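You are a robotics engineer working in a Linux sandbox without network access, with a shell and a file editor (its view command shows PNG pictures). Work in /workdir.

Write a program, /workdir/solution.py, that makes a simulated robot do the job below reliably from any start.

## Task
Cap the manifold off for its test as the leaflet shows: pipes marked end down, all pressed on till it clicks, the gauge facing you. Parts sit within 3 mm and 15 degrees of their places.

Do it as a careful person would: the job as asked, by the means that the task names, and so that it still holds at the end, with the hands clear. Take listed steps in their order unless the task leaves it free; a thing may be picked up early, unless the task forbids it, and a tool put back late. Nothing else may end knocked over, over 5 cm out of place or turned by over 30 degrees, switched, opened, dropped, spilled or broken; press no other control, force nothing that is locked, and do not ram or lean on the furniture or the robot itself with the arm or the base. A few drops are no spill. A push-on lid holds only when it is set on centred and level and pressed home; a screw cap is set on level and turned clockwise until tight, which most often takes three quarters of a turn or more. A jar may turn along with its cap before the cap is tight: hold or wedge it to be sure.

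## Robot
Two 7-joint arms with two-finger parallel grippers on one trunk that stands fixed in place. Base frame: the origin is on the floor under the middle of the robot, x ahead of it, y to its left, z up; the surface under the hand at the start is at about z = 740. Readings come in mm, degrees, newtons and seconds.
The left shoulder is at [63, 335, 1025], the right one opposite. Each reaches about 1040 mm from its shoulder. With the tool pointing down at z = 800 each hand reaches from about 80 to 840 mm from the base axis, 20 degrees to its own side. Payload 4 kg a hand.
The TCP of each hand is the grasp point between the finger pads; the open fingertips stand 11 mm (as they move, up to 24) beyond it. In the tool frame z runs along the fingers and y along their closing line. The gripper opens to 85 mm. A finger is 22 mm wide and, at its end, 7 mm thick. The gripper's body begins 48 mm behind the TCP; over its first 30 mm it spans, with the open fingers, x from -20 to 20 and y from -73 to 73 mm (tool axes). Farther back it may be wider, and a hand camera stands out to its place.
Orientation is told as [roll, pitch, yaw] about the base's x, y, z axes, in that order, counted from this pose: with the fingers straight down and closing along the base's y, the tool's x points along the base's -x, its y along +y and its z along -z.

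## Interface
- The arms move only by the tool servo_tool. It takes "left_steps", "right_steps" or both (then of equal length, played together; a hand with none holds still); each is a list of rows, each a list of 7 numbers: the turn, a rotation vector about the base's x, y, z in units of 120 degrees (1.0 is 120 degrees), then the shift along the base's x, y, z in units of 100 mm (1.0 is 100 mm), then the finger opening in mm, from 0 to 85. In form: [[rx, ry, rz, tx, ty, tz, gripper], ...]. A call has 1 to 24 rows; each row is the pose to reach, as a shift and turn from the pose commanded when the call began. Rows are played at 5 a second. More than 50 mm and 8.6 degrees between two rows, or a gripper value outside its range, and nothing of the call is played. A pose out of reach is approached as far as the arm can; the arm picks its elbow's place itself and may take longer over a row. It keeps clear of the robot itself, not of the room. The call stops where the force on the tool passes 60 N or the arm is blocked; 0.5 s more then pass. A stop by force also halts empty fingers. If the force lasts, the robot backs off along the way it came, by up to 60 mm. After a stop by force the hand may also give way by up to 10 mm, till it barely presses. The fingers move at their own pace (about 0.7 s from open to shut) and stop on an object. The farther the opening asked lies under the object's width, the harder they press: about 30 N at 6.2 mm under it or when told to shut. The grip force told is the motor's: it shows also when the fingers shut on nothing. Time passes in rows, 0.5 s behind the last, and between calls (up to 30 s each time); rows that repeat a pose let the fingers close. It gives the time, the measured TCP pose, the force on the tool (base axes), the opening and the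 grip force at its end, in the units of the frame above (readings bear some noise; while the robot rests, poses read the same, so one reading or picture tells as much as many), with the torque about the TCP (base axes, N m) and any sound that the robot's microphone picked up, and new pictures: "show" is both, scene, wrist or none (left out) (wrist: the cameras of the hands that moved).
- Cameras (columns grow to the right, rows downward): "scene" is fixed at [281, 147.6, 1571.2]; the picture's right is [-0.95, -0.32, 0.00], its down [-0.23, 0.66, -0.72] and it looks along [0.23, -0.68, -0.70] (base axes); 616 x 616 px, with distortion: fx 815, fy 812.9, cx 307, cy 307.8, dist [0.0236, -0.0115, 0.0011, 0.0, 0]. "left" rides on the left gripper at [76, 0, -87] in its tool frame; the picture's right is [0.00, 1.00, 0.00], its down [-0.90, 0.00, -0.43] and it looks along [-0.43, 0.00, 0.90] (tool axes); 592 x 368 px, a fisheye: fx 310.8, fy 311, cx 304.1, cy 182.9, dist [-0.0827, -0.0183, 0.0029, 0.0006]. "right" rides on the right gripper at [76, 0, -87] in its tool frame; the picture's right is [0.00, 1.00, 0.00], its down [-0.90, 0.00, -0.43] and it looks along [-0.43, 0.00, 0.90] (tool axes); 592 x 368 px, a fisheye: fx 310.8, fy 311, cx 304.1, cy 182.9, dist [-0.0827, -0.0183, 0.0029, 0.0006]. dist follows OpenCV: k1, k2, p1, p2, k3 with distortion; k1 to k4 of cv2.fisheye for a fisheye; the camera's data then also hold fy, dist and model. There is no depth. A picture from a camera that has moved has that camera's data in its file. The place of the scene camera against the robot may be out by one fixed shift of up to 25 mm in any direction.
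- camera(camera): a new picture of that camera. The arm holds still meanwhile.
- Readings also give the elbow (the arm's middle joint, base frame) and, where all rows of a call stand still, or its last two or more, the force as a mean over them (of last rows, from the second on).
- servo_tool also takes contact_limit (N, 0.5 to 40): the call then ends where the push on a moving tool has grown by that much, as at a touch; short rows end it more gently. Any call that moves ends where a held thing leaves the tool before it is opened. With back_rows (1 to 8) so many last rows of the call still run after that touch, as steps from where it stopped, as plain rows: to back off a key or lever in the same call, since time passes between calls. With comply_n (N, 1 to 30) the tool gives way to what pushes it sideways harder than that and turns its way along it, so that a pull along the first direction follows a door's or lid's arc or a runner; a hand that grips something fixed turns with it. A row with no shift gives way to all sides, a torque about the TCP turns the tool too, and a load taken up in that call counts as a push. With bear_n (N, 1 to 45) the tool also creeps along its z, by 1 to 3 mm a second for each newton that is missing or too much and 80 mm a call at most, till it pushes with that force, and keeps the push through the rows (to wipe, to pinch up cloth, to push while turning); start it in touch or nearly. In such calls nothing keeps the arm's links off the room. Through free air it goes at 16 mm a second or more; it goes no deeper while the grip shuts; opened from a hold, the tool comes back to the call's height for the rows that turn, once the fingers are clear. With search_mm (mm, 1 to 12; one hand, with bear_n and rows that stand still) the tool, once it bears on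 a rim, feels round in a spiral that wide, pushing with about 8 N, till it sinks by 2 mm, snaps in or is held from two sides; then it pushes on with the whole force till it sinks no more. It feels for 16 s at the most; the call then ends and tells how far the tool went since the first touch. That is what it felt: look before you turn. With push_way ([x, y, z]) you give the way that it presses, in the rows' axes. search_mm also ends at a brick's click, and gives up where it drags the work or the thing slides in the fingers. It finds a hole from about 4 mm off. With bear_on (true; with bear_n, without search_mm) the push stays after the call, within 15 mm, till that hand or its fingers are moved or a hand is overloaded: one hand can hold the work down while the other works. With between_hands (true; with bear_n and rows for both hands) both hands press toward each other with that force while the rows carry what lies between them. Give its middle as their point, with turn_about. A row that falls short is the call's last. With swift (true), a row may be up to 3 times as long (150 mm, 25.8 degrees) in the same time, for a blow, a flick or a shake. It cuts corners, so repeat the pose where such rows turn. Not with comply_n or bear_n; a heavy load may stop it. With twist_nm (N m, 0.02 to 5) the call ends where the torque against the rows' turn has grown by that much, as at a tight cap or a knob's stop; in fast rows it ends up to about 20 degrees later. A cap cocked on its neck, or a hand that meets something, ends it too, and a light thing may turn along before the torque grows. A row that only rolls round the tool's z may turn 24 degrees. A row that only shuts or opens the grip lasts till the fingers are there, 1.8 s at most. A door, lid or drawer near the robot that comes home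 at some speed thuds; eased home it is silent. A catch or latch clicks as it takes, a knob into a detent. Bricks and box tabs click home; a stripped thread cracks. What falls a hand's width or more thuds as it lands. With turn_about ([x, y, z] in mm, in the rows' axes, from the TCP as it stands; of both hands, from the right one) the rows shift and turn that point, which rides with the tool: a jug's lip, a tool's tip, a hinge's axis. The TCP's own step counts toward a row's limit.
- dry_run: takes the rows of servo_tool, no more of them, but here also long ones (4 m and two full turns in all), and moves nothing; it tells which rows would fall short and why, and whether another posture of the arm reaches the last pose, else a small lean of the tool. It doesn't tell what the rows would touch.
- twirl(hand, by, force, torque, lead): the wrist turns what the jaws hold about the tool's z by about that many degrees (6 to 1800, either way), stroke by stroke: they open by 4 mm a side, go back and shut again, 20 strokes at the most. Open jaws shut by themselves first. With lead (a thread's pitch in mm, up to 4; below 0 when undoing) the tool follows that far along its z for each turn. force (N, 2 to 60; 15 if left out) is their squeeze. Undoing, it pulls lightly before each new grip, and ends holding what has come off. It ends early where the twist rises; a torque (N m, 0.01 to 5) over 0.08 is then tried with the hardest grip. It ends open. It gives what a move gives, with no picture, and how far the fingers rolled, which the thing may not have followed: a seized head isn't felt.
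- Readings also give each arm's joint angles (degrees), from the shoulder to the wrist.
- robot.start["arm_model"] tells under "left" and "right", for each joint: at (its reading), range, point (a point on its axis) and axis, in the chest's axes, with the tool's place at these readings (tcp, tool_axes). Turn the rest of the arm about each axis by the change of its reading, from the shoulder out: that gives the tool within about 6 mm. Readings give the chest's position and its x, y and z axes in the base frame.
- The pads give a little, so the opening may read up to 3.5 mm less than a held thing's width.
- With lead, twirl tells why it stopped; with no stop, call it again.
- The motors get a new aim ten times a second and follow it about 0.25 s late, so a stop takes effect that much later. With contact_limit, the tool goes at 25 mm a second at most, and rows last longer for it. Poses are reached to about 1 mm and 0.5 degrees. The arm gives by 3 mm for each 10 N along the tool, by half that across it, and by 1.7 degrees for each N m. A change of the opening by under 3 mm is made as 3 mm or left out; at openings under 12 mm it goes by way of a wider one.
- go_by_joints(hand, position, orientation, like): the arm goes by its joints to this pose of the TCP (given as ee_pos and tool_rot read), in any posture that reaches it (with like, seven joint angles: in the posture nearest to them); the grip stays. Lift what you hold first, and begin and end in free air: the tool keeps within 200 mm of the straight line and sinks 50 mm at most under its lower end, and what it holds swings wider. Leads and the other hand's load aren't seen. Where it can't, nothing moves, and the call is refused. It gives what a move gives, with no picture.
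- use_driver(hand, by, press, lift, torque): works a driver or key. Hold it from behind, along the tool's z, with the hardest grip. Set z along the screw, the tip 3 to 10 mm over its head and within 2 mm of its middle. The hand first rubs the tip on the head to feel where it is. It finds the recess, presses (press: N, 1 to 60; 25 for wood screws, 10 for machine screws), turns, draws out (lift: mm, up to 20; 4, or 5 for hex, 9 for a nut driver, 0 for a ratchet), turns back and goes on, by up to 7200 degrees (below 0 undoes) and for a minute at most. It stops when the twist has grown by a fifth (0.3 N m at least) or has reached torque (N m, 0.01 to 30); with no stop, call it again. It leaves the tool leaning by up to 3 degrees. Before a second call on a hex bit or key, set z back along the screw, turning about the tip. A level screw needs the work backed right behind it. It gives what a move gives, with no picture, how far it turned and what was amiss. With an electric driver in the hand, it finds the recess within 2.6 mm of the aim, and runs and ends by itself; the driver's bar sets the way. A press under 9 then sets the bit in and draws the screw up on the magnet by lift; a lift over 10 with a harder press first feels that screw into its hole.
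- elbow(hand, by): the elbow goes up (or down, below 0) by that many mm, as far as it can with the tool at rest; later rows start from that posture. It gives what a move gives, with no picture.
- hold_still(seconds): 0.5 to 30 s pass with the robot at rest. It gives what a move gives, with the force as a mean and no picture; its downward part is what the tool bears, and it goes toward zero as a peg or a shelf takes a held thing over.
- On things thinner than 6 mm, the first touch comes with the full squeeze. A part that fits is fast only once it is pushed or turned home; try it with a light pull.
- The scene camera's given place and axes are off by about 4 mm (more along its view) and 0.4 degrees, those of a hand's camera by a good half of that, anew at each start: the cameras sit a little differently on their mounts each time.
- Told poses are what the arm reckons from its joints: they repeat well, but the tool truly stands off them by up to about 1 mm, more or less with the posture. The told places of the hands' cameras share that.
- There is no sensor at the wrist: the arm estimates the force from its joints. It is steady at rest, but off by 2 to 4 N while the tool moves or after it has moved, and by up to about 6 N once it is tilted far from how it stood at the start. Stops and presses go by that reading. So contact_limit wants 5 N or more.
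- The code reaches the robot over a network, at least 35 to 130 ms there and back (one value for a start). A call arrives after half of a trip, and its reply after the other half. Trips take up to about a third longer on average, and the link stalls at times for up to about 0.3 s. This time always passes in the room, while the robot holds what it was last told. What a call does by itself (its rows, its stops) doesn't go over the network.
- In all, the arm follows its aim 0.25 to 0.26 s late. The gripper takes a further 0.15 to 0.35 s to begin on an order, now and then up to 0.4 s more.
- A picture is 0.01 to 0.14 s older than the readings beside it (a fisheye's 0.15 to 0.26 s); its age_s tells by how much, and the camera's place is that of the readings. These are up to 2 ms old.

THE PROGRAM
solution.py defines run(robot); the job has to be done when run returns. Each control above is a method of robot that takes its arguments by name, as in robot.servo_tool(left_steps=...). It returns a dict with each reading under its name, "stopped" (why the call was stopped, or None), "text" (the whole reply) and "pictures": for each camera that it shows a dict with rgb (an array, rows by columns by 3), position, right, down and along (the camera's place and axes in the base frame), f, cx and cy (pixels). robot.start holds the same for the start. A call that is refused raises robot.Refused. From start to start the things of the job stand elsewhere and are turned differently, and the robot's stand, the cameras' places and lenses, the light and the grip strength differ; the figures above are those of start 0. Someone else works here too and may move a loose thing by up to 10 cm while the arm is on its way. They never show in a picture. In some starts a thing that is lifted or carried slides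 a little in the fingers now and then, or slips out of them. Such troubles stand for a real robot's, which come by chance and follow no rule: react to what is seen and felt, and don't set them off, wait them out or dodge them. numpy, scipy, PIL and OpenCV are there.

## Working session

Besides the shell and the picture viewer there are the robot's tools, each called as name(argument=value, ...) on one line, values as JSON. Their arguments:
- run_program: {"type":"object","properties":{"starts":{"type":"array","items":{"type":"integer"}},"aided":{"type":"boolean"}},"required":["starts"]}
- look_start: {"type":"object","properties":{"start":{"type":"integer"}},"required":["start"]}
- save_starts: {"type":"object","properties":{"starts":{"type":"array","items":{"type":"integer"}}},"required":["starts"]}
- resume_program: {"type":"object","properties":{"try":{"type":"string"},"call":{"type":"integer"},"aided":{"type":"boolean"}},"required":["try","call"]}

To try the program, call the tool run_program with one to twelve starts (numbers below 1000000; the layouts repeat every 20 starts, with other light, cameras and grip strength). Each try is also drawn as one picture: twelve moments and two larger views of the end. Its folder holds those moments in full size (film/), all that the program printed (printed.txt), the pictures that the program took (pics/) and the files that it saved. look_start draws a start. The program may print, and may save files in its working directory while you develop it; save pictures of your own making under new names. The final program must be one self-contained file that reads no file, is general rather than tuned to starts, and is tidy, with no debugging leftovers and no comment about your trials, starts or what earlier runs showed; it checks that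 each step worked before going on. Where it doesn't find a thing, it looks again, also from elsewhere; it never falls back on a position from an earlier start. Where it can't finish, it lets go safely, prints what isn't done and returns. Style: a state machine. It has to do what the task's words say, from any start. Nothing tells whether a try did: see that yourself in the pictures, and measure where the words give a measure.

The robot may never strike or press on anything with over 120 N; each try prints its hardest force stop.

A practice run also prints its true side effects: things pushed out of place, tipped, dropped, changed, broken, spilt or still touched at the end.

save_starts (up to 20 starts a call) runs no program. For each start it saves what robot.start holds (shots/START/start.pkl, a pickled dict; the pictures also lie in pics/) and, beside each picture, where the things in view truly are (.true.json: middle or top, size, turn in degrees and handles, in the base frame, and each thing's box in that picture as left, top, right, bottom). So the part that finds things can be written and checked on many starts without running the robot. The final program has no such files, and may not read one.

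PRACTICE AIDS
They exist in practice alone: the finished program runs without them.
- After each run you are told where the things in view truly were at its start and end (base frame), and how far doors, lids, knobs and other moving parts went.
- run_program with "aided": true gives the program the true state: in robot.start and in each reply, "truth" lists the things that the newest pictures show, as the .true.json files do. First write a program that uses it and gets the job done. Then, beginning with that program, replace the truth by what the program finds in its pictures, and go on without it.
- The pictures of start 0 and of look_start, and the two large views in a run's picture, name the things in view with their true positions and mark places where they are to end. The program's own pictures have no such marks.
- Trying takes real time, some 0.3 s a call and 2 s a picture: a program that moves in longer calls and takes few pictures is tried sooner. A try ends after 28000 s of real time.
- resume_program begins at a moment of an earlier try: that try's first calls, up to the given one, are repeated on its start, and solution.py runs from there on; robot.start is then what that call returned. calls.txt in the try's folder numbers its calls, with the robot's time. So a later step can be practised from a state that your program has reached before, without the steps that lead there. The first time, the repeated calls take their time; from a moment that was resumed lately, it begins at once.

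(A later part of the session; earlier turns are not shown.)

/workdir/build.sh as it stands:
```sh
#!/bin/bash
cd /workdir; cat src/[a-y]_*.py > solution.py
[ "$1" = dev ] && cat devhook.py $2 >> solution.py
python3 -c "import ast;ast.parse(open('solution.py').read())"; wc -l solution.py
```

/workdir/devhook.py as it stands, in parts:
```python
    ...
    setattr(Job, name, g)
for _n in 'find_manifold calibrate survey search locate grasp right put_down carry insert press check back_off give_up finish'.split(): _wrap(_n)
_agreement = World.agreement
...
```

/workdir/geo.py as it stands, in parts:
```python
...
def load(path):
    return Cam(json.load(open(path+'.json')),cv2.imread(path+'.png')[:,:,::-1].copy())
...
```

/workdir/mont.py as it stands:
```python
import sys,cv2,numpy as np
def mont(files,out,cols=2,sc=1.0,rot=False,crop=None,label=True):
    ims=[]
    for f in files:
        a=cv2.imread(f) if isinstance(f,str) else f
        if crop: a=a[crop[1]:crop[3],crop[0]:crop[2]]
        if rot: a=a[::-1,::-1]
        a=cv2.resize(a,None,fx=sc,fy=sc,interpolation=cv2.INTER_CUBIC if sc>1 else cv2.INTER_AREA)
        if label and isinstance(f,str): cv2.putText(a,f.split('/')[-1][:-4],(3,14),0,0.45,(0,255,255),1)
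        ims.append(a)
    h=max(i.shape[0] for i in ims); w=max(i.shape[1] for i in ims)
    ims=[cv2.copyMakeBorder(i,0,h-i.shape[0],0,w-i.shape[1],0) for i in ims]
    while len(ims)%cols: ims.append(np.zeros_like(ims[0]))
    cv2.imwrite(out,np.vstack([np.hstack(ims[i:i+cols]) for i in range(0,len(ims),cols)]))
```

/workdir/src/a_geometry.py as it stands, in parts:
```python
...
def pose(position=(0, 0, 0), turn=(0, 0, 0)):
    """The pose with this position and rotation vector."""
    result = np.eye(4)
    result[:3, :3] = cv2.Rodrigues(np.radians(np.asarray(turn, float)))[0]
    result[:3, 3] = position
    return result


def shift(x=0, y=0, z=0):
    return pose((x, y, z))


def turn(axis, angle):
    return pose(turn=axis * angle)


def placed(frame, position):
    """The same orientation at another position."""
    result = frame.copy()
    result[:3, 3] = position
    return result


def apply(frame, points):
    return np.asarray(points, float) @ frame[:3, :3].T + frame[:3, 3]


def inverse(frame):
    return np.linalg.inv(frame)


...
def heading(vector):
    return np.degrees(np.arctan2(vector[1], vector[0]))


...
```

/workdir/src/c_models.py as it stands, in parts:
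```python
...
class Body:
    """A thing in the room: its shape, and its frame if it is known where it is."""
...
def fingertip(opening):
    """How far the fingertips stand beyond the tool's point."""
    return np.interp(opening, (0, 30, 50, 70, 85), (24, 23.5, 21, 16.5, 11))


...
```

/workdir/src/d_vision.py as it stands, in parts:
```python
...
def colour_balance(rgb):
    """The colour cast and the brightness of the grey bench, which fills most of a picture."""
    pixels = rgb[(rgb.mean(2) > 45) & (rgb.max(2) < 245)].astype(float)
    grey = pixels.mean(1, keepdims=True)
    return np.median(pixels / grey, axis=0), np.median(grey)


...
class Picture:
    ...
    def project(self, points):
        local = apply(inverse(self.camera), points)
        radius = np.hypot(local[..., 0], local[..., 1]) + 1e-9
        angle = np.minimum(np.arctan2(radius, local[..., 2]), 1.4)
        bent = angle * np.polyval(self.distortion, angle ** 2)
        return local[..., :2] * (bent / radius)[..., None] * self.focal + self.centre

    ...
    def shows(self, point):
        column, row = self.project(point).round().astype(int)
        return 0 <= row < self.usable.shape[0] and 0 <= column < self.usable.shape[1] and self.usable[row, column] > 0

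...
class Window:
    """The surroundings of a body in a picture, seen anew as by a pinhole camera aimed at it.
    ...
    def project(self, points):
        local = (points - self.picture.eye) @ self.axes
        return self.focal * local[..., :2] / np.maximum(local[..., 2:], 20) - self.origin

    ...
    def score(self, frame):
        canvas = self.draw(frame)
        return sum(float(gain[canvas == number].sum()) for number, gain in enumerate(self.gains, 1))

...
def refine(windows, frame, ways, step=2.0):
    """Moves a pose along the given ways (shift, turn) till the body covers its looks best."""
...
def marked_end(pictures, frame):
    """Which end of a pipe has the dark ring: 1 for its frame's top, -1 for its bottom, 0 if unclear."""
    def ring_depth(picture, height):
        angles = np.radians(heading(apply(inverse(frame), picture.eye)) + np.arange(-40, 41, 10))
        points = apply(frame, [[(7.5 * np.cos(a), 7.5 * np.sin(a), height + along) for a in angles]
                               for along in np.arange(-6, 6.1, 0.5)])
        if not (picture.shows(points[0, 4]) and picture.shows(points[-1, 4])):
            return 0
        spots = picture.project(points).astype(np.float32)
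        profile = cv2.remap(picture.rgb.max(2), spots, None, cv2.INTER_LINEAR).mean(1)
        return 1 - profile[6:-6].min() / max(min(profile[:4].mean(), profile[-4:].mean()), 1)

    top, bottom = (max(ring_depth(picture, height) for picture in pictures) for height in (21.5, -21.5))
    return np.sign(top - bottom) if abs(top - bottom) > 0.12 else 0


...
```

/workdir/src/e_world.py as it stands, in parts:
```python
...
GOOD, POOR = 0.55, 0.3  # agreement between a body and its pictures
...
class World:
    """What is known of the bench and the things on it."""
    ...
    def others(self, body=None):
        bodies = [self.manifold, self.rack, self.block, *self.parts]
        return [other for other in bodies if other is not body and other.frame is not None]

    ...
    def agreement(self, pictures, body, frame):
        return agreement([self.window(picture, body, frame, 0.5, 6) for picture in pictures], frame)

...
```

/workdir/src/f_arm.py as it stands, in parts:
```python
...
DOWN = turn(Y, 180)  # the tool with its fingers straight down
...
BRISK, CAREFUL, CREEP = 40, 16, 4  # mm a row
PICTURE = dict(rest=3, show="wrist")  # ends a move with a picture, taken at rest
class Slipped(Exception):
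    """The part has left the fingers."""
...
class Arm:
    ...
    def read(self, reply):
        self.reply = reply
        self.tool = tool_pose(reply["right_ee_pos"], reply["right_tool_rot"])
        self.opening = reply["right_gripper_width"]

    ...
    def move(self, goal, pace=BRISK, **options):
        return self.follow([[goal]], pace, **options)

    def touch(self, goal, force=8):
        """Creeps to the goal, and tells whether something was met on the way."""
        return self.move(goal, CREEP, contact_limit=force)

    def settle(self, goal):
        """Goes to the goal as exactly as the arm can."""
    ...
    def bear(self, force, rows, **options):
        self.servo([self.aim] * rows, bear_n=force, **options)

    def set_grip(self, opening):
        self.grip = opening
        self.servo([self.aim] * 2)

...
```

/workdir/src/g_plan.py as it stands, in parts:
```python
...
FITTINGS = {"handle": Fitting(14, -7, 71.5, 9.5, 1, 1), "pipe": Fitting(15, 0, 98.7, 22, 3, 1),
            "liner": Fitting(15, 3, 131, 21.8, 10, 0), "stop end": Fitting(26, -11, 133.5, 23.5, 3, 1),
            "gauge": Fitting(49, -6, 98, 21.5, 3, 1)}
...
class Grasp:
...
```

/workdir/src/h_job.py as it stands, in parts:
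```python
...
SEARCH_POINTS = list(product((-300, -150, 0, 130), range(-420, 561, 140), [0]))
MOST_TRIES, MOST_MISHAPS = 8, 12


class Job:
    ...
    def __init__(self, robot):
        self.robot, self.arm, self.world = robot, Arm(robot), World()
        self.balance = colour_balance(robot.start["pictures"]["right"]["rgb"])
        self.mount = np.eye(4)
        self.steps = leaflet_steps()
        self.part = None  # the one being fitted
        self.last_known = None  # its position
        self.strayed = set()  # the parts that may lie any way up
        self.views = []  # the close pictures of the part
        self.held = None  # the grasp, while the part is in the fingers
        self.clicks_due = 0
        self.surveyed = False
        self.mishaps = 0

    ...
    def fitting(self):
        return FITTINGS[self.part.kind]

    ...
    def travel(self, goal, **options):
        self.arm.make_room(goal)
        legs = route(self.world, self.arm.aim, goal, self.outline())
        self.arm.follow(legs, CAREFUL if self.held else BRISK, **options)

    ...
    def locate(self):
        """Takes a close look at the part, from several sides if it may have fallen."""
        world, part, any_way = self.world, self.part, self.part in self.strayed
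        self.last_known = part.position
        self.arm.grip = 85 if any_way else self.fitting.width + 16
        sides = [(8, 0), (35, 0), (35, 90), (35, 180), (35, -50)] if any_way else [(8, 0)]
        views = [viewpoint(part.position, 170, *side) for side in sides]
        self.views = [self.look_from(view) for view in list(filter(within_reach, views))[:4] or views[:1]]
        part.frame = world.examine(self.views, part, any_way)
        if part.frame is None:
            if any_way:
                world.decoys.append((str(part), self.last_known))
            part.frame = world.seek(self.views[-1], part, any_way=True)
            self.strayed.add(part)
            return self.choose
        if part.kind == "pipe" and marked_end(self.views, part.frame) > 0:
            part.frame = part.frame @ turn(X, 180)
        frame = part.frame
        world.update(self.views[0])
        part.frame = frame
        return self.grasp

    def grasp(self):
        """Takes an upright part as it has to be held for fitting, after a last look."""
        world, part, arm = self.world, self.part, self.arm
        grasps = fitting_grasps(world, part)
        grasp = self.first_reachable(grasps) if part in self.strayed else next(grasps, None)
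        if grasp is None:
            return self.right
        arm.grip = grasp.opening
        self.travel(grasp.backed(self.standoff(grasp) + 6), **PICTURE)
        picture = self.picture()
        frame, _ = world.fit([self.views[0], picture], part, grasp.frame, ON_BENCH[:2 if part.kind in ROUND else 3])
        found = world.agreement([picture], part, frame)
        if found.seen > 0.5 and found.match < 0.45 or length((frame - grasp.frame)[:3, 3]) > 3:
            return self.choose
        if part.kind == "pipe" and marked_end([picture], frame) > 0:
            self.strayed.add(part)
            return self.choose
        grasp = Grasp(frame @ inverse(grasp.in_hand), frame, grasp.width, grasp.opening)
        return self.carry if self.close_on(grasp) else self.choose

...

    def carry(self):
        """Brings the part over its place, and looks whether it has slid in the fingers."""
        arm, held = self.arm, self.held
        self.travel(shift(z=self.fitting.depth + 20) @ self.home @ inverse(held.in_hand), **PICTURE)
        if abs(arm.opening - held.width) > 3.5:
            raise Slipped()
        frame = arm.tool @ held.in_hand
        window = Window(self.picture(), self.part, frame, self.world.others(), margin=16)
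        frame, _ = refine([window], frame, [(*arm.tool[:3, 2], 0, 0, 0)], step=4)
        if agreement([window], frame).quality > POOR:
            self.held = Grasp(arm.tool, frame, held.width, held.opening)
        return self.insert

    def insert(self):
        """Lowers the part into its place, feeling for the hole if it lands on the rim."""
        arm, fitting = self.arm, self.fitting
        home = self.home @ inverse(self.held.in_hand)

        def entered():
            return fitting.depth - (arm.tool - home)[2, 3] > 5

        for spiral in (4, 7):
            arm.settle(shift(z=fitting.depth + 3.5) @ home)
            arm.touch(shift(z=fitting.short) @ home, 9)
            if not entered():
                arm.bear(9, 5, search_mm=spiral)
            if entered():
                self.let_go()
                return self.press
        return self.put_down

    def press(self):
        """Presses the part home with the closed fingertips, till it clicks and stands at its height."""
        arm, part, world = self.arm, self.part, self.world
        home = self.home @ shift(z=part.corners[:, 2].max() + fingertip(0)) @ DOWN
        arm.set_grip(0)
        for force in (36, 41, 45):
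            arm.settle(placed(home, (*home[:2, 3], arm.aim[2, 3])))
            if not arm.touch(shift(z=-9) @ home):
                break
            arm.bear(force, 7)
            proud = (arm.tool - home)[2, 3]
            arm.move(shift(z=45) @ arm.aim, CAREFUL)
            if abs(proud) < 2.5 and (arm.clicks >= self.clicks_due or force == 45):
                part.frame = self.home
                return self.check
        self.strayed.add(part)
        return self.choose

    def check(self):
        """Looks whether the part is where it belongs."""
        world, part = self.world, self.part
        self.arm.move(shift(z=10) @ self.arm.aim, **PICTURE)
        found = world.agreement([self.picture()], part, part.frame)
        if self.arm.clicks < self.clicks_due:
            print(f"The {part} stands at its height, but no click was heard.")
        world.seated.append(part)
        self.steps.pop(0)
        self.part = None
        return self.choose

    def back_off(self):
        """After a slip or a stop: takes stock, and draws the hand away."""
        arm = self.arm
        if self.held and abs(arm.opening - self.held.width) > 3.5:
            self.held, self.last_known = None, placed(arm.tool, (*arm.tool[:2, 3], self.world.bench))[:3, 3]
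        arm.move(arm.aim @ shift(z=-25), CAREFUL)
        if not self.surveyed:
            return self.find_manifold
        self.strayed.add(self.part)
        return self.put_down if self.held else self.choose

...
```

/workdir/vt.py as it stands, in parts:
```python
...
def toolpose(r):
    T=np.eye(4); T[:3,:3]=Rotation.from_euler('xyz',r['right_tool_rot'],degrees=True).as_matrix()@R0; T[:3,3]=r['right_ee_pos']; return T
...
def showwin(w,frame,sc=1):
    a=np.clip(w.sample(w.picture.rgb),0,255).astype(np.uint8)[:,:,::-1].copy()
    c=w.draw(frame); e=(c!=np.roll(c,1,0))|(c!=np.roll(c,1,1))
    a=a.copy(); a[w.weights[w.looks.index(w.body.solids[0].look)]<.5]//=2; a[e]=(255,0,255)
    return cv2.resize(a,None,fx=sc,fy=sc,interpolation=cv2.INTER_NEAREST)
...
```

```bash
cd /workdir; grep -v "^    [0-9]" runs/014_start1/log.txt | cut -c1-120 | tr '\n' '|' | sed 's/|LOCATE/\nLOCATE/g; s/  */ /g' | cut -c1-700 | head -30
```

```text
FIND_MANIFOLD |CALIBRATE | manifold [583.33, -544.17, 740.31] 0.17 mount [-0.3, -1.8, -2.4] [-0.08, 0.15, -0.32]|SURVEY | [('gauge', [585.0, -766.0, 788.0]), ('red handle', [408.0, -693.0, 750.0]), ('yellow handle', [489.0, -615.0, 750.0])| cpu 2.6
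LOCATE blue handle| agree examine [1.0, 0.96, 0.0] [514.7, -728.9, 750.3]| at [514.7, -728.9, 750.3] lean 0.0 hd 29.0 q 0.96|GRASP blue handle| agree grasp [1.0, 0.91, 0.0] [514.6, -729.0, 750.3]| in hand [-0.1, 0.0, 17.0]| true [-0.0, 0.6, 17.3]|CARRY blue handle| in hand [-0.1, 0.0, 18.0]| true [-0.0, 0.7, 16.6]|INSERT blue handle|PRESS blue handle| clicks 1 1|CHECK blue handle| agree check [0.72, 0.94, 0.0] [583.7, -653.2, 811.8]
LOCATE green handle| agree examine [1.0, 0.94, 0.0] [385.1, -648.3, 750.3]| at [385.1, -648.3, 750.3] lean 0.0 hd 23.7 q 0.94|GRASP green handle| agree grasp [1.0, 0.89, 0.0] [384.9, -648.3, 750.3]| in hand [-0.6, 0.0, 16.4]| true [-1.8, 0.5, 16.7]|CARRY green handle| in hand [-0.6, 0.0, 17.4]| true [-1.1, 0.8, 15.9]|INSERT green handle|PRESS green handle| clicks 2 2|CHECK green handle| agree check [0.75, 0.95, 0.0] [583.5, -598.2, 811.8]
LOCATE yellow handle| agree examine [1.0, 0.98, 0.0] [489.7, -614.1, 750.3]| at [489.7, -614.1, 750.3] lean 0.0 hd -9.0 q 0.97|GRASP yellow handle| agree grasp [1.0, 0.97, 0.08] [489.9, -613.9, 750.3]| in hand [0.5, 0.0, 17.1]| true [0.5, 0.8, 17.4]|CARRY yellow handle| in hand [0.5, 0.0, 17.1]| true [0.0, 0.2, 17.9]|INSERT yellow handle|PRESS yellow handle| clicks 3 3|CHECK yellow handle| agree check [0.0, 0.0, 1.0] [583.3, -543.2, 811.8]
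LOCATE red handle| agree examine [1.0, 0.97, 0.0] [407.5, -693.4, 750.3]| at [407.5, -693.4, 750.3] lean 0.0 hd 1.2 q 0.97|GRASP red handle| agree grasp [1.0, 0.95, 0.0] [407.7, -693.4, 750.3]| in hand [0.1, 0.0, 16.9]| true [-0.2, -0.1, 17.2]|CARRY red handle| in hand [0.1, 0.0, 17.3]| true [-0.4, 0.3, 17.3]|INSERT red handle|PRESS red handle| clicks 4 4|CHECK red handle| agree check [0.76, 0.91, 0.0] [583.2, -488.2, 811.8]
LOCATE blue pipe| agree examine [1.0, 0.78, 0.0] [611.1, -286.0, 788.8]| at [611.1, -286.0, 788.8] lean 0.0 hd 0.0 q 0.78|GRASP blue pipe| agree grasp [1.0, 0.9, 0.0] [611.1, -285.9, 788.8]| in hand [-0.5, -0.0, 24.1]| true [-0.4, 0.1, 23.9]|CARRY blue pipe| in hand [-0.5, 0.0, 25.6]| true [-0.2, 0.3, 24.0]|INSERT blue pipe|PRESS blue pipe| clicks 5 5|CHECK blue pipe| agree check [0.85, 0.9, 0.0] [633.7, -653.0, 839.0]
LOCATE green pipe| agree examine [1.0, 0.85, 0.0] [507.4, -286.1, 788.8]| at [507.4, -286.1, 788.8] lean 0.0 hd 0.0 q 0.85|GRASP green pipe| agree grasp [1.0, 0.89, 0.0] [507.2, -285.9, 788.8]| in hand [0.1, 0.0, 23.3]| true [0.3, -0.3, 23.1]|CARRY green pipe| in hand [0.1, -0.0, 24.7]| true [-0.2, 0.7, 24.2]|INSERT green pipe|PRESS green pipe| clicks 6 6|CHECK green pipe| agree check [0.87, 0.9, 0.0] [633.5, -598.0, 839.0]
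LOCATE yellow pipe| agree examine [1.0, 0.94, 0.01] [663.4, -286.1, 788.8]| at [663.4, -286.1, 788.8] lean 0.0 hd 0.0 q 0.93|GRASP yellow pipe| agree grasp [1.0, 0.95, 0.01] [663.3, -285.9, 788.8]| in hand [0.5, 0.0, 23.4]| true [0.8, 0.2, 23.2]|CARRY yellow pipe| in hand [0.5, 0.0, 37.1]| true [0.1, 0.3, 23.4]|INSERT yellow pipe|PRESS yellow pipe| clicks 7 7|CHECK yellow pipe| agree check [0.42, 0.86, 0.0] [633.3, -543.0, 839.0]
LOCATE red pipe| agree examine [1.0, 0.82, 0.0] [559.3, -286.2, 788.8]| at [559.3, -286.2, 788.8] lean 0.0 hd 0.0 q 0.82|GRASP red pipe| agree grasp [1.0, 0.86, 0.0] [559.1, -286.0, 788.8]| in hand [-0.3, 0.0, 24.1]| true [-0.2, 0.7, 23.9]|CARRY red pipe| in hand [-0.3, 0.0, 25.5]| true [-0.1, 0.7, 24.2]|INSERT red pipe|PRESS red pipe| clicks 8 8|CHECK red pipe| agree check [0.88, 0.89, 0.01] [633.2, -488.0, 839.0]
LOCATE liner| agree examine [1.0, 0.72, 0.0] [558.9, -334.1, 757.8]| at [558.9, -334.1, 757.8] lean 0.0 hd 0.0 q 0.72|GRASP liner| agree grasp [1.0, 0.52, 0.0] [558.7, -334.0, 757.8]| in hand [-0.5, -0.0, 26.8]| true [-0.8, 0.6, 27.6]|CARRY liner| in hand [-0.5, -0.0, 26.8]| true [-0.8, 0.7, 26.8]|INSERT liner|PRESS liner| clicks 8 8|CHECK liner| agree check [0.62, 0.7, 0.03] [633.7, -653.0, 871.3]
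LOCATE liner| agree examine [1.0, 0.77, 0.0] [611.0, -334.2, 757.8]| at [611.0, -334.2, 757.8] lean 0.0 hd 0.0 q 0.77|GRASP liner| agree grasp [1.0, 0.6, 0.0] [611.0, -333.9, 757.8]| in hand [-0.1, 0.0, 26.8]| true [-0.1, 0.5, 27.6]|CARRY liner| in hand [-0.1, 0.0, 26.8]| true [-0.6, 1.0, 27.9]|INSERT liner|PRESS liner| clicks 8 8|CHECK liner| agree check [0.65, 0.66, 0.04] [633.5, -598.0, 871.3]
LOCATE liner| agree examine [1.0, 0.72, 0.0] [506.8, -334.1, 757.8]| at [506.8, -334.1, 757.8] lean 0.0 hd 0.0 q 0.72|GRASP liner| agree grasp [1.0, 0.52, 0.0] [506.5, -334.1, 757.8]| in hand [0.5, 0.0, 26.9]| true [0.0, 0.2, 27.7]|CARRY liner| in hand [0.5, 0.0, 26.9]| true [-0.1, 0.1, 27.1]|INSERT liner|PRESS liner| clicks 8 8|CHECK liner| agree check [0.67, 0.55, 0.06] [633.3, -543.0, 871.3]
LOCATE liner| agree examine [1.0, 0.8, 0.0] [663.2, -334.3, 757.8]| at [663.2, -334.3, 757.8] lean 0.0 hd 0.0 q 0.8|GRASP liner| agree grasp [1.0, 0.51, 0.01] [663.0, -334.2, 757.8]| in hand [-0.1, 0.0, 26.8]| true [-0.1, 0.6, 27.6]|CARRY liner| in hand [-0.1, 0.0, 26.8]| true [-0.1, 0.2, 27.8]|INSERT liner|PRESS liner| clicks 8 8|CHECK liner| agree check [0.76, 0.64, 0.11] [633.2, -488.0, 871.3]
LOCATE stop end| agree examine [1.0, 0.95, 0.0] [477.9, -560.2, 754.8]| at [477.9, -560.2, 754.8] lean 0.0 hd 0.0 q 0.95|GRASP stop end| agree grasp [1.0, 0.96, 0.04] [477.9, -560.2, 754.8]| in hand [-0.2, 0.0, 12.6]| true [-0.3, 0.3, 12.4]|CARRY stop end| in hand [-0.2, 0.0, 12.7]| true [-0.1, 0.3, 13.0]|INSERT stop end|PRESS stop end| clicks 9 9|CHECK stop end| agree check [0.2, 0.87, 0.0] [633.7, -653.0, 873.8]
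LOCATE stop end| agree examine [1.0, 0.94, 0.0] [477.0, -487.2, 754.8]| at [477.0, -487.2, 754.8] lean 0.0 hd 0.0 q 0.94|GRASP stop end| agree grasp [1.0, 0.97, 0.07] [476.9, -487.2, 754.8]| in hand [-1.3, 0.0, 13.3]| true [-1.4, 0.1, 13.1]|CARRY stop end| in hand [-1.3, 0.0, 13.4]| true [-0.7, 1.0, 14.0]|INSERT stop end|PRESS stop end| clicks 10 10|CHECK stop end| agree check [0.22, 0.91, 0.0] [633.5, -598.0, 873.8]
LOCATE stop end| agree examine [1.0, 0.95, 0.0] [411.7, -565.3, 754.8]| at [411.7, -565.3, 754.8] lean 0.0 hd 0.0 q 0.95|GRASP stop end| agree grasp [1.0, 0.95, 0.01] [411.7, -565.3, 754.8]| in hand [0.2, -0.0, 12.8]| true [-0.1, 0.2, 12.6]|CARRY stop end| in hand [0.2, -0.0, 12.9]| true [-0.4, 0.7, 13.3]|INSERT stop end|PRESS stop end| clicks 11 11|CHECK stop end| agree check [0.18, 0.9, 0.0] [633.3, -543.0, 873.8]
LOCATE stop end| agree examine [1.0, 0.96, 0.0] [397.8, -457.2, 754.8]| at [397.8, -457.2, 754.8] lean 0.0 hd 0.0 q 0.96|GRASP stop end| agree grasp [1.0, 0.94, 0.01] [397.5, -457.1, 754.8]| in hand [-0.9, 0.0, 12.5]| true [-0.4, 0.2, 12.3]|CARRY stop end| in hand [-0.9, 0.0, 13.0]| true [-0.2, 0.8, 12.9]|INSERT stop end|PRESS stop end| clicks 12 12|CHECK stop end| agree check [0.22, 0.89, 0.0] [633.2, -488.0, 873.8]
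LOCATE gauge| agree examine [1.0, 0.99, 0.02] [583.7, -765.6, 788.3]| at [583.7, -765.6, 788.3] lean 0.0 hd 0.2 q 0.97|GRASP gauge| agree grasp [0.99, 0.97, 0.03] [583.6, -765.3, 788.3]| in hand [-0.1, 0.0, 15.0]|CARRY gauge| in hand [-0.1, 0.0, 14.6]|INSERT gauge|PRESS gauge| clicks 13 13|CHECK gauge| agree check [0.47, 0.74, 0.0] [583.0, -432.2, 838.3]|FINISH |
```

```bash
cd /workdir; ls -l --time-style=full-iso runs/014_start1 | cut -c24-; ls -l --time-style=full-iso runs/014_start1/pics | grep png | awk '{print $7,$9}' | sed -n '1~8p'; ls -l --time-style=full-iso runs/006_start*/film.png runs/006_start*/solution.py | awk '{print $7,$9}'; grep -c search_mm runs/014_start1/log.txt; grep "cpu" runs/014_start1/log.txt; nproc; uptime
```

```text
t     7344 1970-01-01 00:00:00.000000000 +0000 calls.txt
t     4096 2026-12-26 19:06:58.497337229 +0000 film
t  1261322 1970-01-01 00:00:00.000000000 +0000 film.png
t    40304 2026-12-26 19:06:08.589805820 +0000 log.txt
t     4096 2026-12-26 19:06:06.447332857 +0000 pics
t       28 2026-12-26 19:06:08.589805820 +0000 printed.txt
t 56205294 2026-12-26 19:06:08.621335125 +0000 replies.pkl
t    63742 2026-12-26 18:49:04.853230917 +0000 solution.py
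00:00:00.000000000 000_left.png
00:00:00.000000000 008_right.png
00:00:00.000000000 021_right.png
00:00:00.000000000 077_right.png
00:00:00.000000000 120_right.png
00:00:00.000000000 163_right.png
00:00:00.000000000 204_right.png
00:00:00.000000000 244_right.png
00:00:00.000000000 279_right.png
00:00:00.000000000 318_right.png
00:00:00.000000000 355_right.png
00:00:00.000000000 runs/006_start0/film.png
16:51:31.523701086 runs/006_start0/solution.py
00:00:00.000000000 runs/006_start10/film.png
16:52:05.925633492 runs/006_start10/solution.py
00:00:00.000000000 runs/006_start2/film.png
16:51:31.924245132 runs/006_start2/solution.py
00:00:00.000000000 runs/006_start4/film.png
16:52:10.106976443 runs/006_start4/solution.py
00:00:00.000000000 runs/006_start6/film.png
16:51:27.990769189 runs/006_start6/solution.py
00:00:00.000000000 runs/006_start9/film.png
16:51:31.485894039 runs/006_start9/solution.py
5
  cpu 2.6
2
 19:07:19 up  2:56,  0 users,  load average: 0.00, 0.00, 0.00
```

View /workdir/runs/014_start1/film.png

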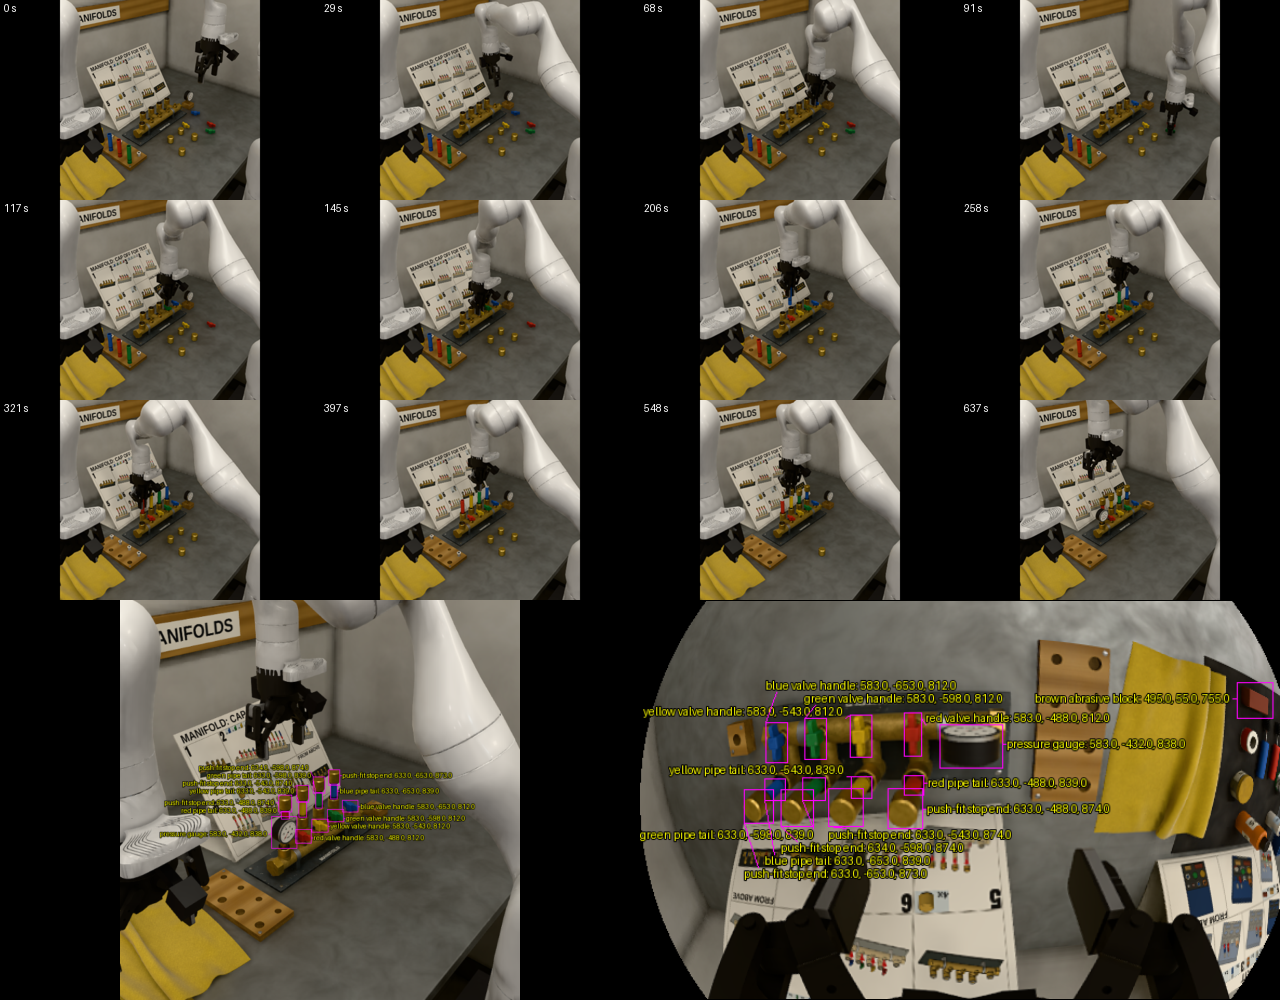

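```bash
cd /workdir; cat > brief.py <<'E'
import re,sys,glob
def brief(path):
    L=open(path).read().split('\n'); out=[]; st=''
    for l in L:
        m=re.match(r'([A-Z_]+) (.*)',l)
        if m:
            st=m.group(1)
            if st in('INSERT',): out.append('\n'+m.group(2)+':')
            continue
        m=re.match(r'\s+(\d+) (\d+) (.*?) ?\[([^\]]*)\] \[([^\]]*)\] F \[([^\]]*)\] w (\S+) t (\S+)(.*)',l)
        if m and st in('INSERT','PRESS'):
            opt=m.group(3); z=m.group(4).split(',')[2]; h=re.findall(r'heard: ([a-z, ]*)',m.group(9)); h=' <'+h[0].strip()+'>' if h else ''
            if 'search' in opt: out.append(f' SEARCH{z}'+str(re.findall(r'touch: (\[.*?\])',m.group(9)))+h)
            elif 'bear' in opt: out.append(f' bear{z}{h}')
            elif 'contact' in opt: out.append(f" {st[0].lower()}-touch{'!' if 'stopped' in m.group(9) else ''}{z}{h}")
            else: out.append('.'+h)
    return ''.join(out)
for p in sys.argv[1:]: print(p,brief(p))
E
python3 brief.py runs/014_start1/log.txt
cat > rp.py <<'E'
from vt import *
import re
class Replay:
    """pictures of a dev run by call number"""
    def __init__(s,run):
        s.all=[r for r in pickle.load(open(f'/workdir/runs/{run}/replies.pkl','rb')) if not isinstance(r,str)]
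        s.log=open(f'/workdir/runs/{run}/log.txt').read().split('\n')
        s.bal=colour_balance(s.all[0]['pictures']['right']['rgb'])
        l=[x for x in s.log if x.startswith('  manifold')][-1]; v=[float(x) for x in re.findall(r'-?\d+\.\d+',l)]
        s.manifold=pose(v[:3],Z*v[3]); s.mount=pose(v[4:7],v[7:10])
        s.shots=[]; st=None
        for x in s.log:
            m=re.match(r'([A-Z_]+) (.*)',x)
            if m: st=m.groups()
            m=re.match(r'\s+(\d+) \d+ show=wrist',x)
            if m: s.shots.append((int(m.group(1)),*st))
    def pic(s,n): return pic(s.all[n],s.bal,s.mount)
    def tool(s,n): return toolpose(s.all[n])
    def world(s):
        W=World(); W.manifold.frame=s.manifold; W.bench=s.manifold[2,3]; W.rack.frame=shift(585,-310,W.bench); return W
def body(name):
    for k in FITTINGS:
        if name.endswith(k): return Body(k,name[:-len(k)].strip() or None)
E
cat > t13.py <<'E'
from rp import *
R=Replay('014_start1'); W=R.world(); ims=[]
for n,st,name in R.shots:
    if st!='CARRY' or len(ims)>20: continue
    b=body(name); f=FITTINGS[b.kind]; T=R.tool(n); fr=T@inverse(shift(z=f.tips+fingertip(f.width))@DOWN)
    w=Window(R.pic(n),b,fr,W.others(),0.4,margin=16); ims.append(showwin(w,fr,1))
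    print(name,np.round(agreement([w],fr).seen,2),[int(100*w.score(fr@shift(z=-d))/w.score(fr)) for d in (-6,-3,-1.5,1.5,3,6,10,14)])
mont(ims,'v/a.png',9)
E
python3 t13.py
```

```text
runs/014_start1/log.txt 
blue handle:.. i-touch 836.9 SEARCH 830.3['[-0.4, 0.7, -6.5]']..... p-touch! 846.2 bear 845.0 <snap>.
green handle:... i-touch! 837.4 SEARCH 829.7['[-1.6, -0.3, -7.7]']..... p-touch! 846.3 bear 844.9 <snap>.
yellow handle:. i-touch! 837.2 SEARCH 830.9['[-1.0, 0.6, 0.2]']..... p-touch! 846.2 bear 844.8 <snap>.
red handle:. i-touch 830.6.... p-touch! 846.3 bear 844.8 <snap>.
blue pipe:. i-touch 867.0.... p-touch! 906.2 bear 904.7 <snap>.
green pipe:. i-touch 865.9...... p-touch! 906.1 bear 904.6 <snap>.
yellow pipe:. i-touch 879.3...... p-touch! 906.1 bear 904.6 <snap>.
red pipe:. i-touch 867.3.... p-touch! 906.1 bear 904.6 <snap>.
liner:.. i-touch! 918.5 SEARCH 904.2['[0.9, -0.1, -14.2]'].... p-touch! 906.5 bear 906.0.
liner:. i-touch 907.7.... p-touch! 906.7 bear 906.2.
liner:. i-touch 907.8 <pop>. <snap>... p-touch! 906.5 bear 905.9.
liner:. i-touch 907.4.... p-touch! 906.4 bear 905.9.
stop end:. i-touch 889.0.... p-touch! 912.5 bear 911.2 <snap>.
stop end:.. i-touch 890.4.... p-touch! 912.7 <snap> bear 912.6.
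stop end:. i-touch 889.5..... p-touch! 912.6 <snap> bear 912.5.
stop end:. i-touch 890.2.... p-touch! 912.7 <snap> bear 912.5.
gauge:. i-touch! 873.6 SEARCH 854.4['[-0.3, 0.0, -18.4]']..... p-touch! 905.2 bear 903.9 <snap>.
blue handle 0.65 [80, 93, 97, 100, 96, 87, 74, 60]
green handle 0.65 [88, 98, 99, 95, 91, 81, 67, 52]Traceback (most recent call last):
  File "/workdir/t13.py", line 7, in <module>
    print(name,np.round(agreement([w],fr).seen,2),[int(100*w.score(fr@shift(z=-d))/w.score(fr)) for d in (-6,-3,-1.5,1.5,3,6,10,14)])
                                                       ~~~~~~~~~~~~~~~~~~~~~~~~~~~^~~~~~~~~~~~
ZeroDivisionError: float division by zero
```

View /workdir/v/a.png

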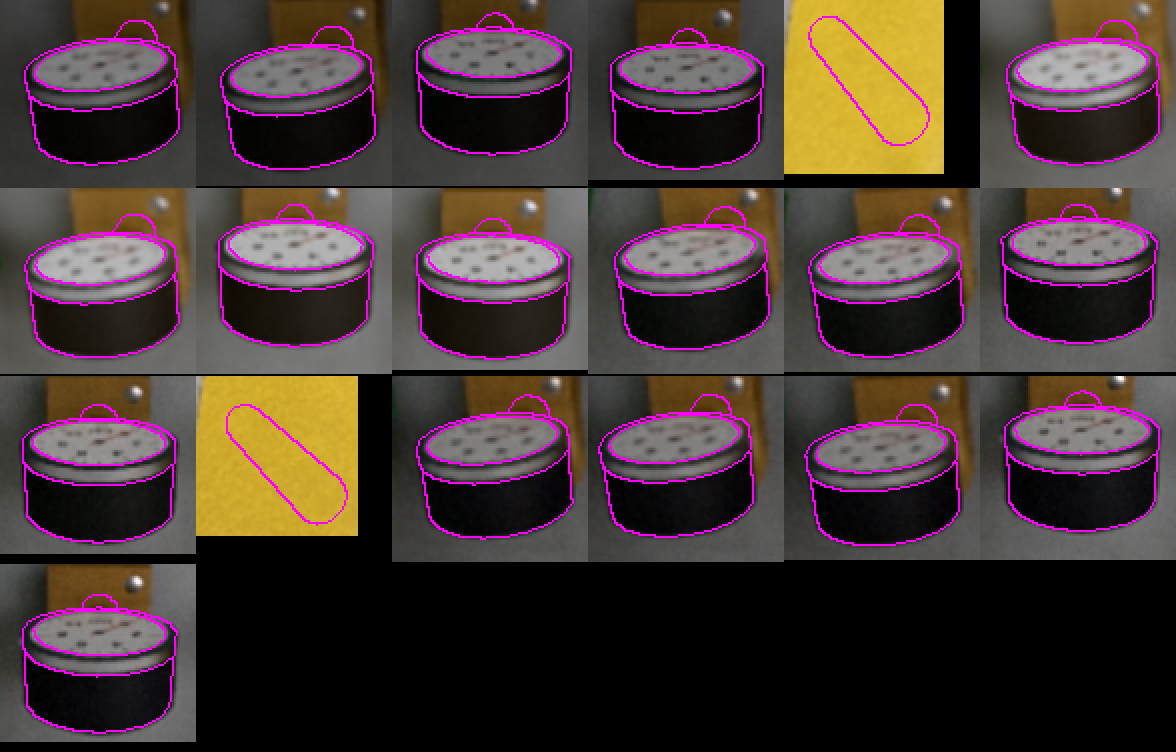

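```bash
cd /workdir; sed -i 's|/w.score(fr))|/(w.score(fr)+1))|' t13.py; python3 t13.py
```

```text
blue handle 0.65 [80, 92, 97, 100, 96, 87, 74, 60]
green handle 0.65 [88, 98, 99, 95, 91, 81, 67, 52]
yellow handle 0 [0, 0, 0, 0, 0, 0, 0, 0]
red handle 0.66 [83, 95, 98, 99, 95, 85, 71, 55]
blue pipe 0.64 [76, 90, 95, 102, 99, 92, 84, 80]
green pipe 0.64 [73, 88, 95, 101, 98, 93, 91, 89]
yellow pipe 0.55 [65, 85, 93, 105, 104, 106, 115, 122]
red pipe 0.64 [76, 89, 95, 102, 99, 92, 85, 80]
liner 0.64 [105, 104, 101, 99, 97, 98, 97, 94]
liner 0.66 [65, 57, 81, 115, 115, 106, 111, 104]
liner 0.65 [91, 80, 91, 108, 106, 102, 106, 104]
liner 0.65 [57, 55, 77, 113, 112, 109, 111, 108]
stop end 0.76 [90, 96, 99, 95, 89, 76, 60, 45]
stop end 0.76 [82, 95, 99, 93, 87, 74, 58, 44]
stop end 0.76 [77, 90, 96, 97, 91, 79, 64, 52]
stop end 0.76 [82, 95, 99, 94, 88, 76, 62, 50]
gauge 0.83 [0, 65, 96, 72, 46, 0, -62, -123]
```

View /workdir/v/a.png

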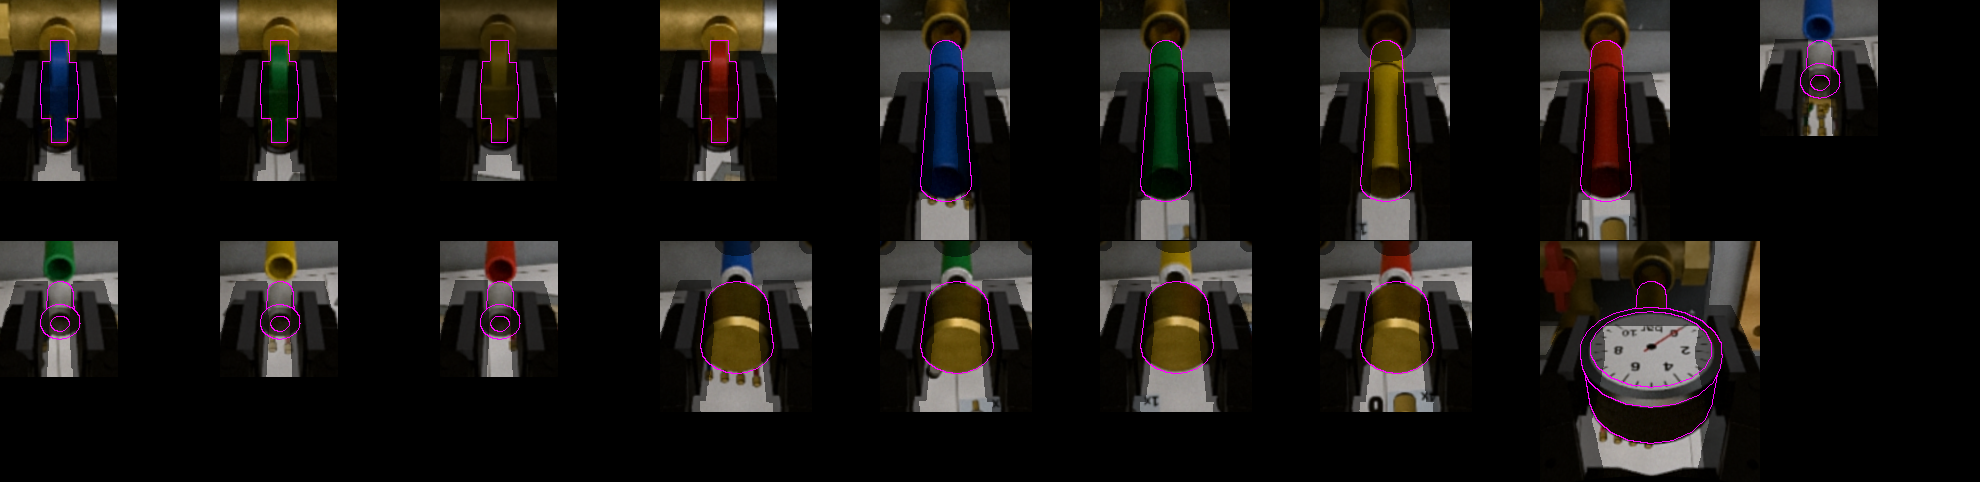

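```bash
cd /workdir; python3 - <<'E'
p='/workdir/src/h_job.py'; s=open(p).read()
old=s[s.index('    def carry(self):'):s.index('    def insert(self):')]
new='''    def carry(self):
        """Brings the part over its place, and looks how it sits in the fingers."""
        arm, part, held = self.arm, self.part, self.held
        self.travel(shift(z=self.fitting.depth + 20) @ self.home @ inverse(held.in_hand), **PICTURE)
        if abs(arm.opening - held.width) > 3.5:
            raise Slipped()
        picture, frame = self.picture(), arm.tool @ held.in_hand
        if part.kind == "pipe" and marked_end([picture], frame) > 0:
            self.held = Grasp(arm.tool, frame @ turn(X, 180), held.width, held.opening)
            return self.put_down
        if part.kind in HEAVY:
            window = Window(picture, part, frame, self.world.others(), margin=16)
            frame, _ = refine([window], frame, [(*arm.tool[:3, 2], 0, 0, 0)], step=4)
            if agreement([window], frame).quality > POOR:
                self.held = Grasp(arm.tool, frame, held.width, held.opening)
        return self.insert

'''
s=s.replace(old,new)
s=s.replace('''        if part.kind == "pipe" and marked_end([picture], frame) > 0:
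            self.strayed.add(part)
            return self.choose
''','')
s=s.replace('''        if part.kind == "pipe" and marked_end(self.views, part.frame) > 0:''','''        if any_way and part.kind == "pipe" and marked_end(self.views, part.frame) > 0:''')
s=s.replace("found.seen > 0.5 and found.match < 0.45 or","found.seen > 0.5 and found.match < POOR or")
s=s.replace('''MOST_TRIES, MOST_MISHAPS = 8, 12
''','''HEAVY = ("stop end", "gauge")  # these can sink far in the fingers
MOST_TRIES, MOST_MISHAPS = 8, 12
''')
old=s[s.index('    def press(self):'):s.index('    def back_off(self):')]
new='''    def press(self):
        """Presses the part home with the closed fingertips, till it clicks and stands at its height."""
        arm, part, step = self.arm, self.part, self.steps[0]
        home = self.home @ shift(z=part.corners[:, 2].max() + fingertip(0)) @ DOWN
        arm.set_grip(0)
        for force in (36, 41, 45):
            arm.settle(placed(home, (*home[:2, 3], arm.aim[2, 3])))
            if not arm.touch(shift(z=-9) @ home):
                break
            arm.bear(force, 7)
            top = arm.tool[2, 3]
            arm.move(shift(z=50) @ arm.aim, CAREFUL, **(PICTURE if part.kind == "liner" else {}))
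            if part.kind == "liner" and top < self.tops[step.place] + 0.6:  # a liner adds little height
                if self.world.agreement([self.picture()], part, self.home).match < POOR:
                    break
            if abs(top - home[2, 3]) < 2.8 and (arm.clicks >= self.clicks_due or force == 45):
                self.tops[step.place] = top
                return self.tick_off
        self.strayed.add(part)
        return self.choose

    def tick_off(self):
        if self.arm.clicks < self.clicks_due:
            print(f"The {self.part} stands at its height, but no click was heard.")
        self.part.frame = self.home
        self.world.seated.append(self.part)
        self.steps.pop(0)
        self.part = None
        return self.choose

'''
s=s.replace(old,new)
s=s.replace('''        self.clicks_due = 0
''','''        self.clicks_due = 0
        self.tops = {}  # for each place, the tool's height at the last press there
''')
open(p,'w').write(s)
E
sed -i 's/press check back_off/press back_off/' devhook.py
cat > t14.py <<'E'
from rp import *
R=Replay('014_start1')
for n,st,name in R.shots:
    if st!='CARRY' or 'pipe' not in name: continue
    f=FITTINGS['pipe']; T=R.tool(n); fr=T@inverse(shift(z=f.tips+fingertip(f.width))@DOWN); p=R.pic(n)
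    print(name,marked_end([p],fr),marked_end([p],fr@turn(X,180)))
    for h in (21.5,-21.5):
        angles = np.radians(heading(apply(inverse(fr), p.eye)) + np.arange(-40, 41, 10))
        pts = apply(fr, [[(7.5 * np.cos(a), 7.5 * np.sin(a), h + al) for a in angles] for al in np.arange(-6, 6.1, 0.5)])
        print(h,p.shows(pts[0,4]),p.shows(pts[-1,4]),cv2.remap(p.rgb.max(2), p.project(pts).astype(np.float32), None, cv2.INTER_LINEAR).mean(1).round().astype(int))
E
python3 t14.py; ./build.sh dev
```

```text
blue pipe -1.0 1.0
21.5 True True [67 67 67 68 68 67 68 68 68 68 68 69 69 69 68 67 67 67 67 68 68 68 68 68
 68]
-21.5 True True [104 104 103 103 103 104 104 104 105 105 104 104 103 102  97  91  81  70
  60  52  53  58  68  80  90]
green pipe -1.0 1.0
21.5 True True [45 45 45 45 45 45 45 45 44 44 44 44 44 44 44 44 44 44 45 45 44 44 44 44
 44]
-21.5 True True [67 67 67 67 67 68 68 68 68 68 68 67 67 66 63 58 51 42 34 29 31 36 44 53
 60]
yellow pipe -1.0 1.0
21.5 True True [88 88 89 88 89 89 89 89 89 89 88 88 87 87 87 88 89 89 89 88 88 88 88 88
 87]
-21.5 True True [123 124 124 124 125 125 125 125 126 126 125 123 117 107  89  72  62  56
  65  79  95 111 119 124 125]
red pipe -1.0 1.0
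21.5 True True [73 73 73 73 73 73 73 74 73 74 74 73 73 73 74 74 73 74 74 74 74 74 73 74
 74]
-21.5 True True [118 118 118 118 119 119 119 119 119 119 119 119 117 114 108 100  90  78
  68  64  67  79  89 100 108]
1386 solution.py
```

```bash
cd /workdir; python3 - <<'E'
p='/workdir/src/d_vision.py'; s=open(p).read()
s=s.replace("np.arange(-6, 6.1, 0.5)","np.arange(-8, 8.1, 0.5)").replace("profile[6:-6].min()","profile[8:-8].min()").replace("(21.5, -21.5)","(19, -19)")
open(p,'w').write(s)
E
./build.sh dev
```

```text
1386 solution.py
```

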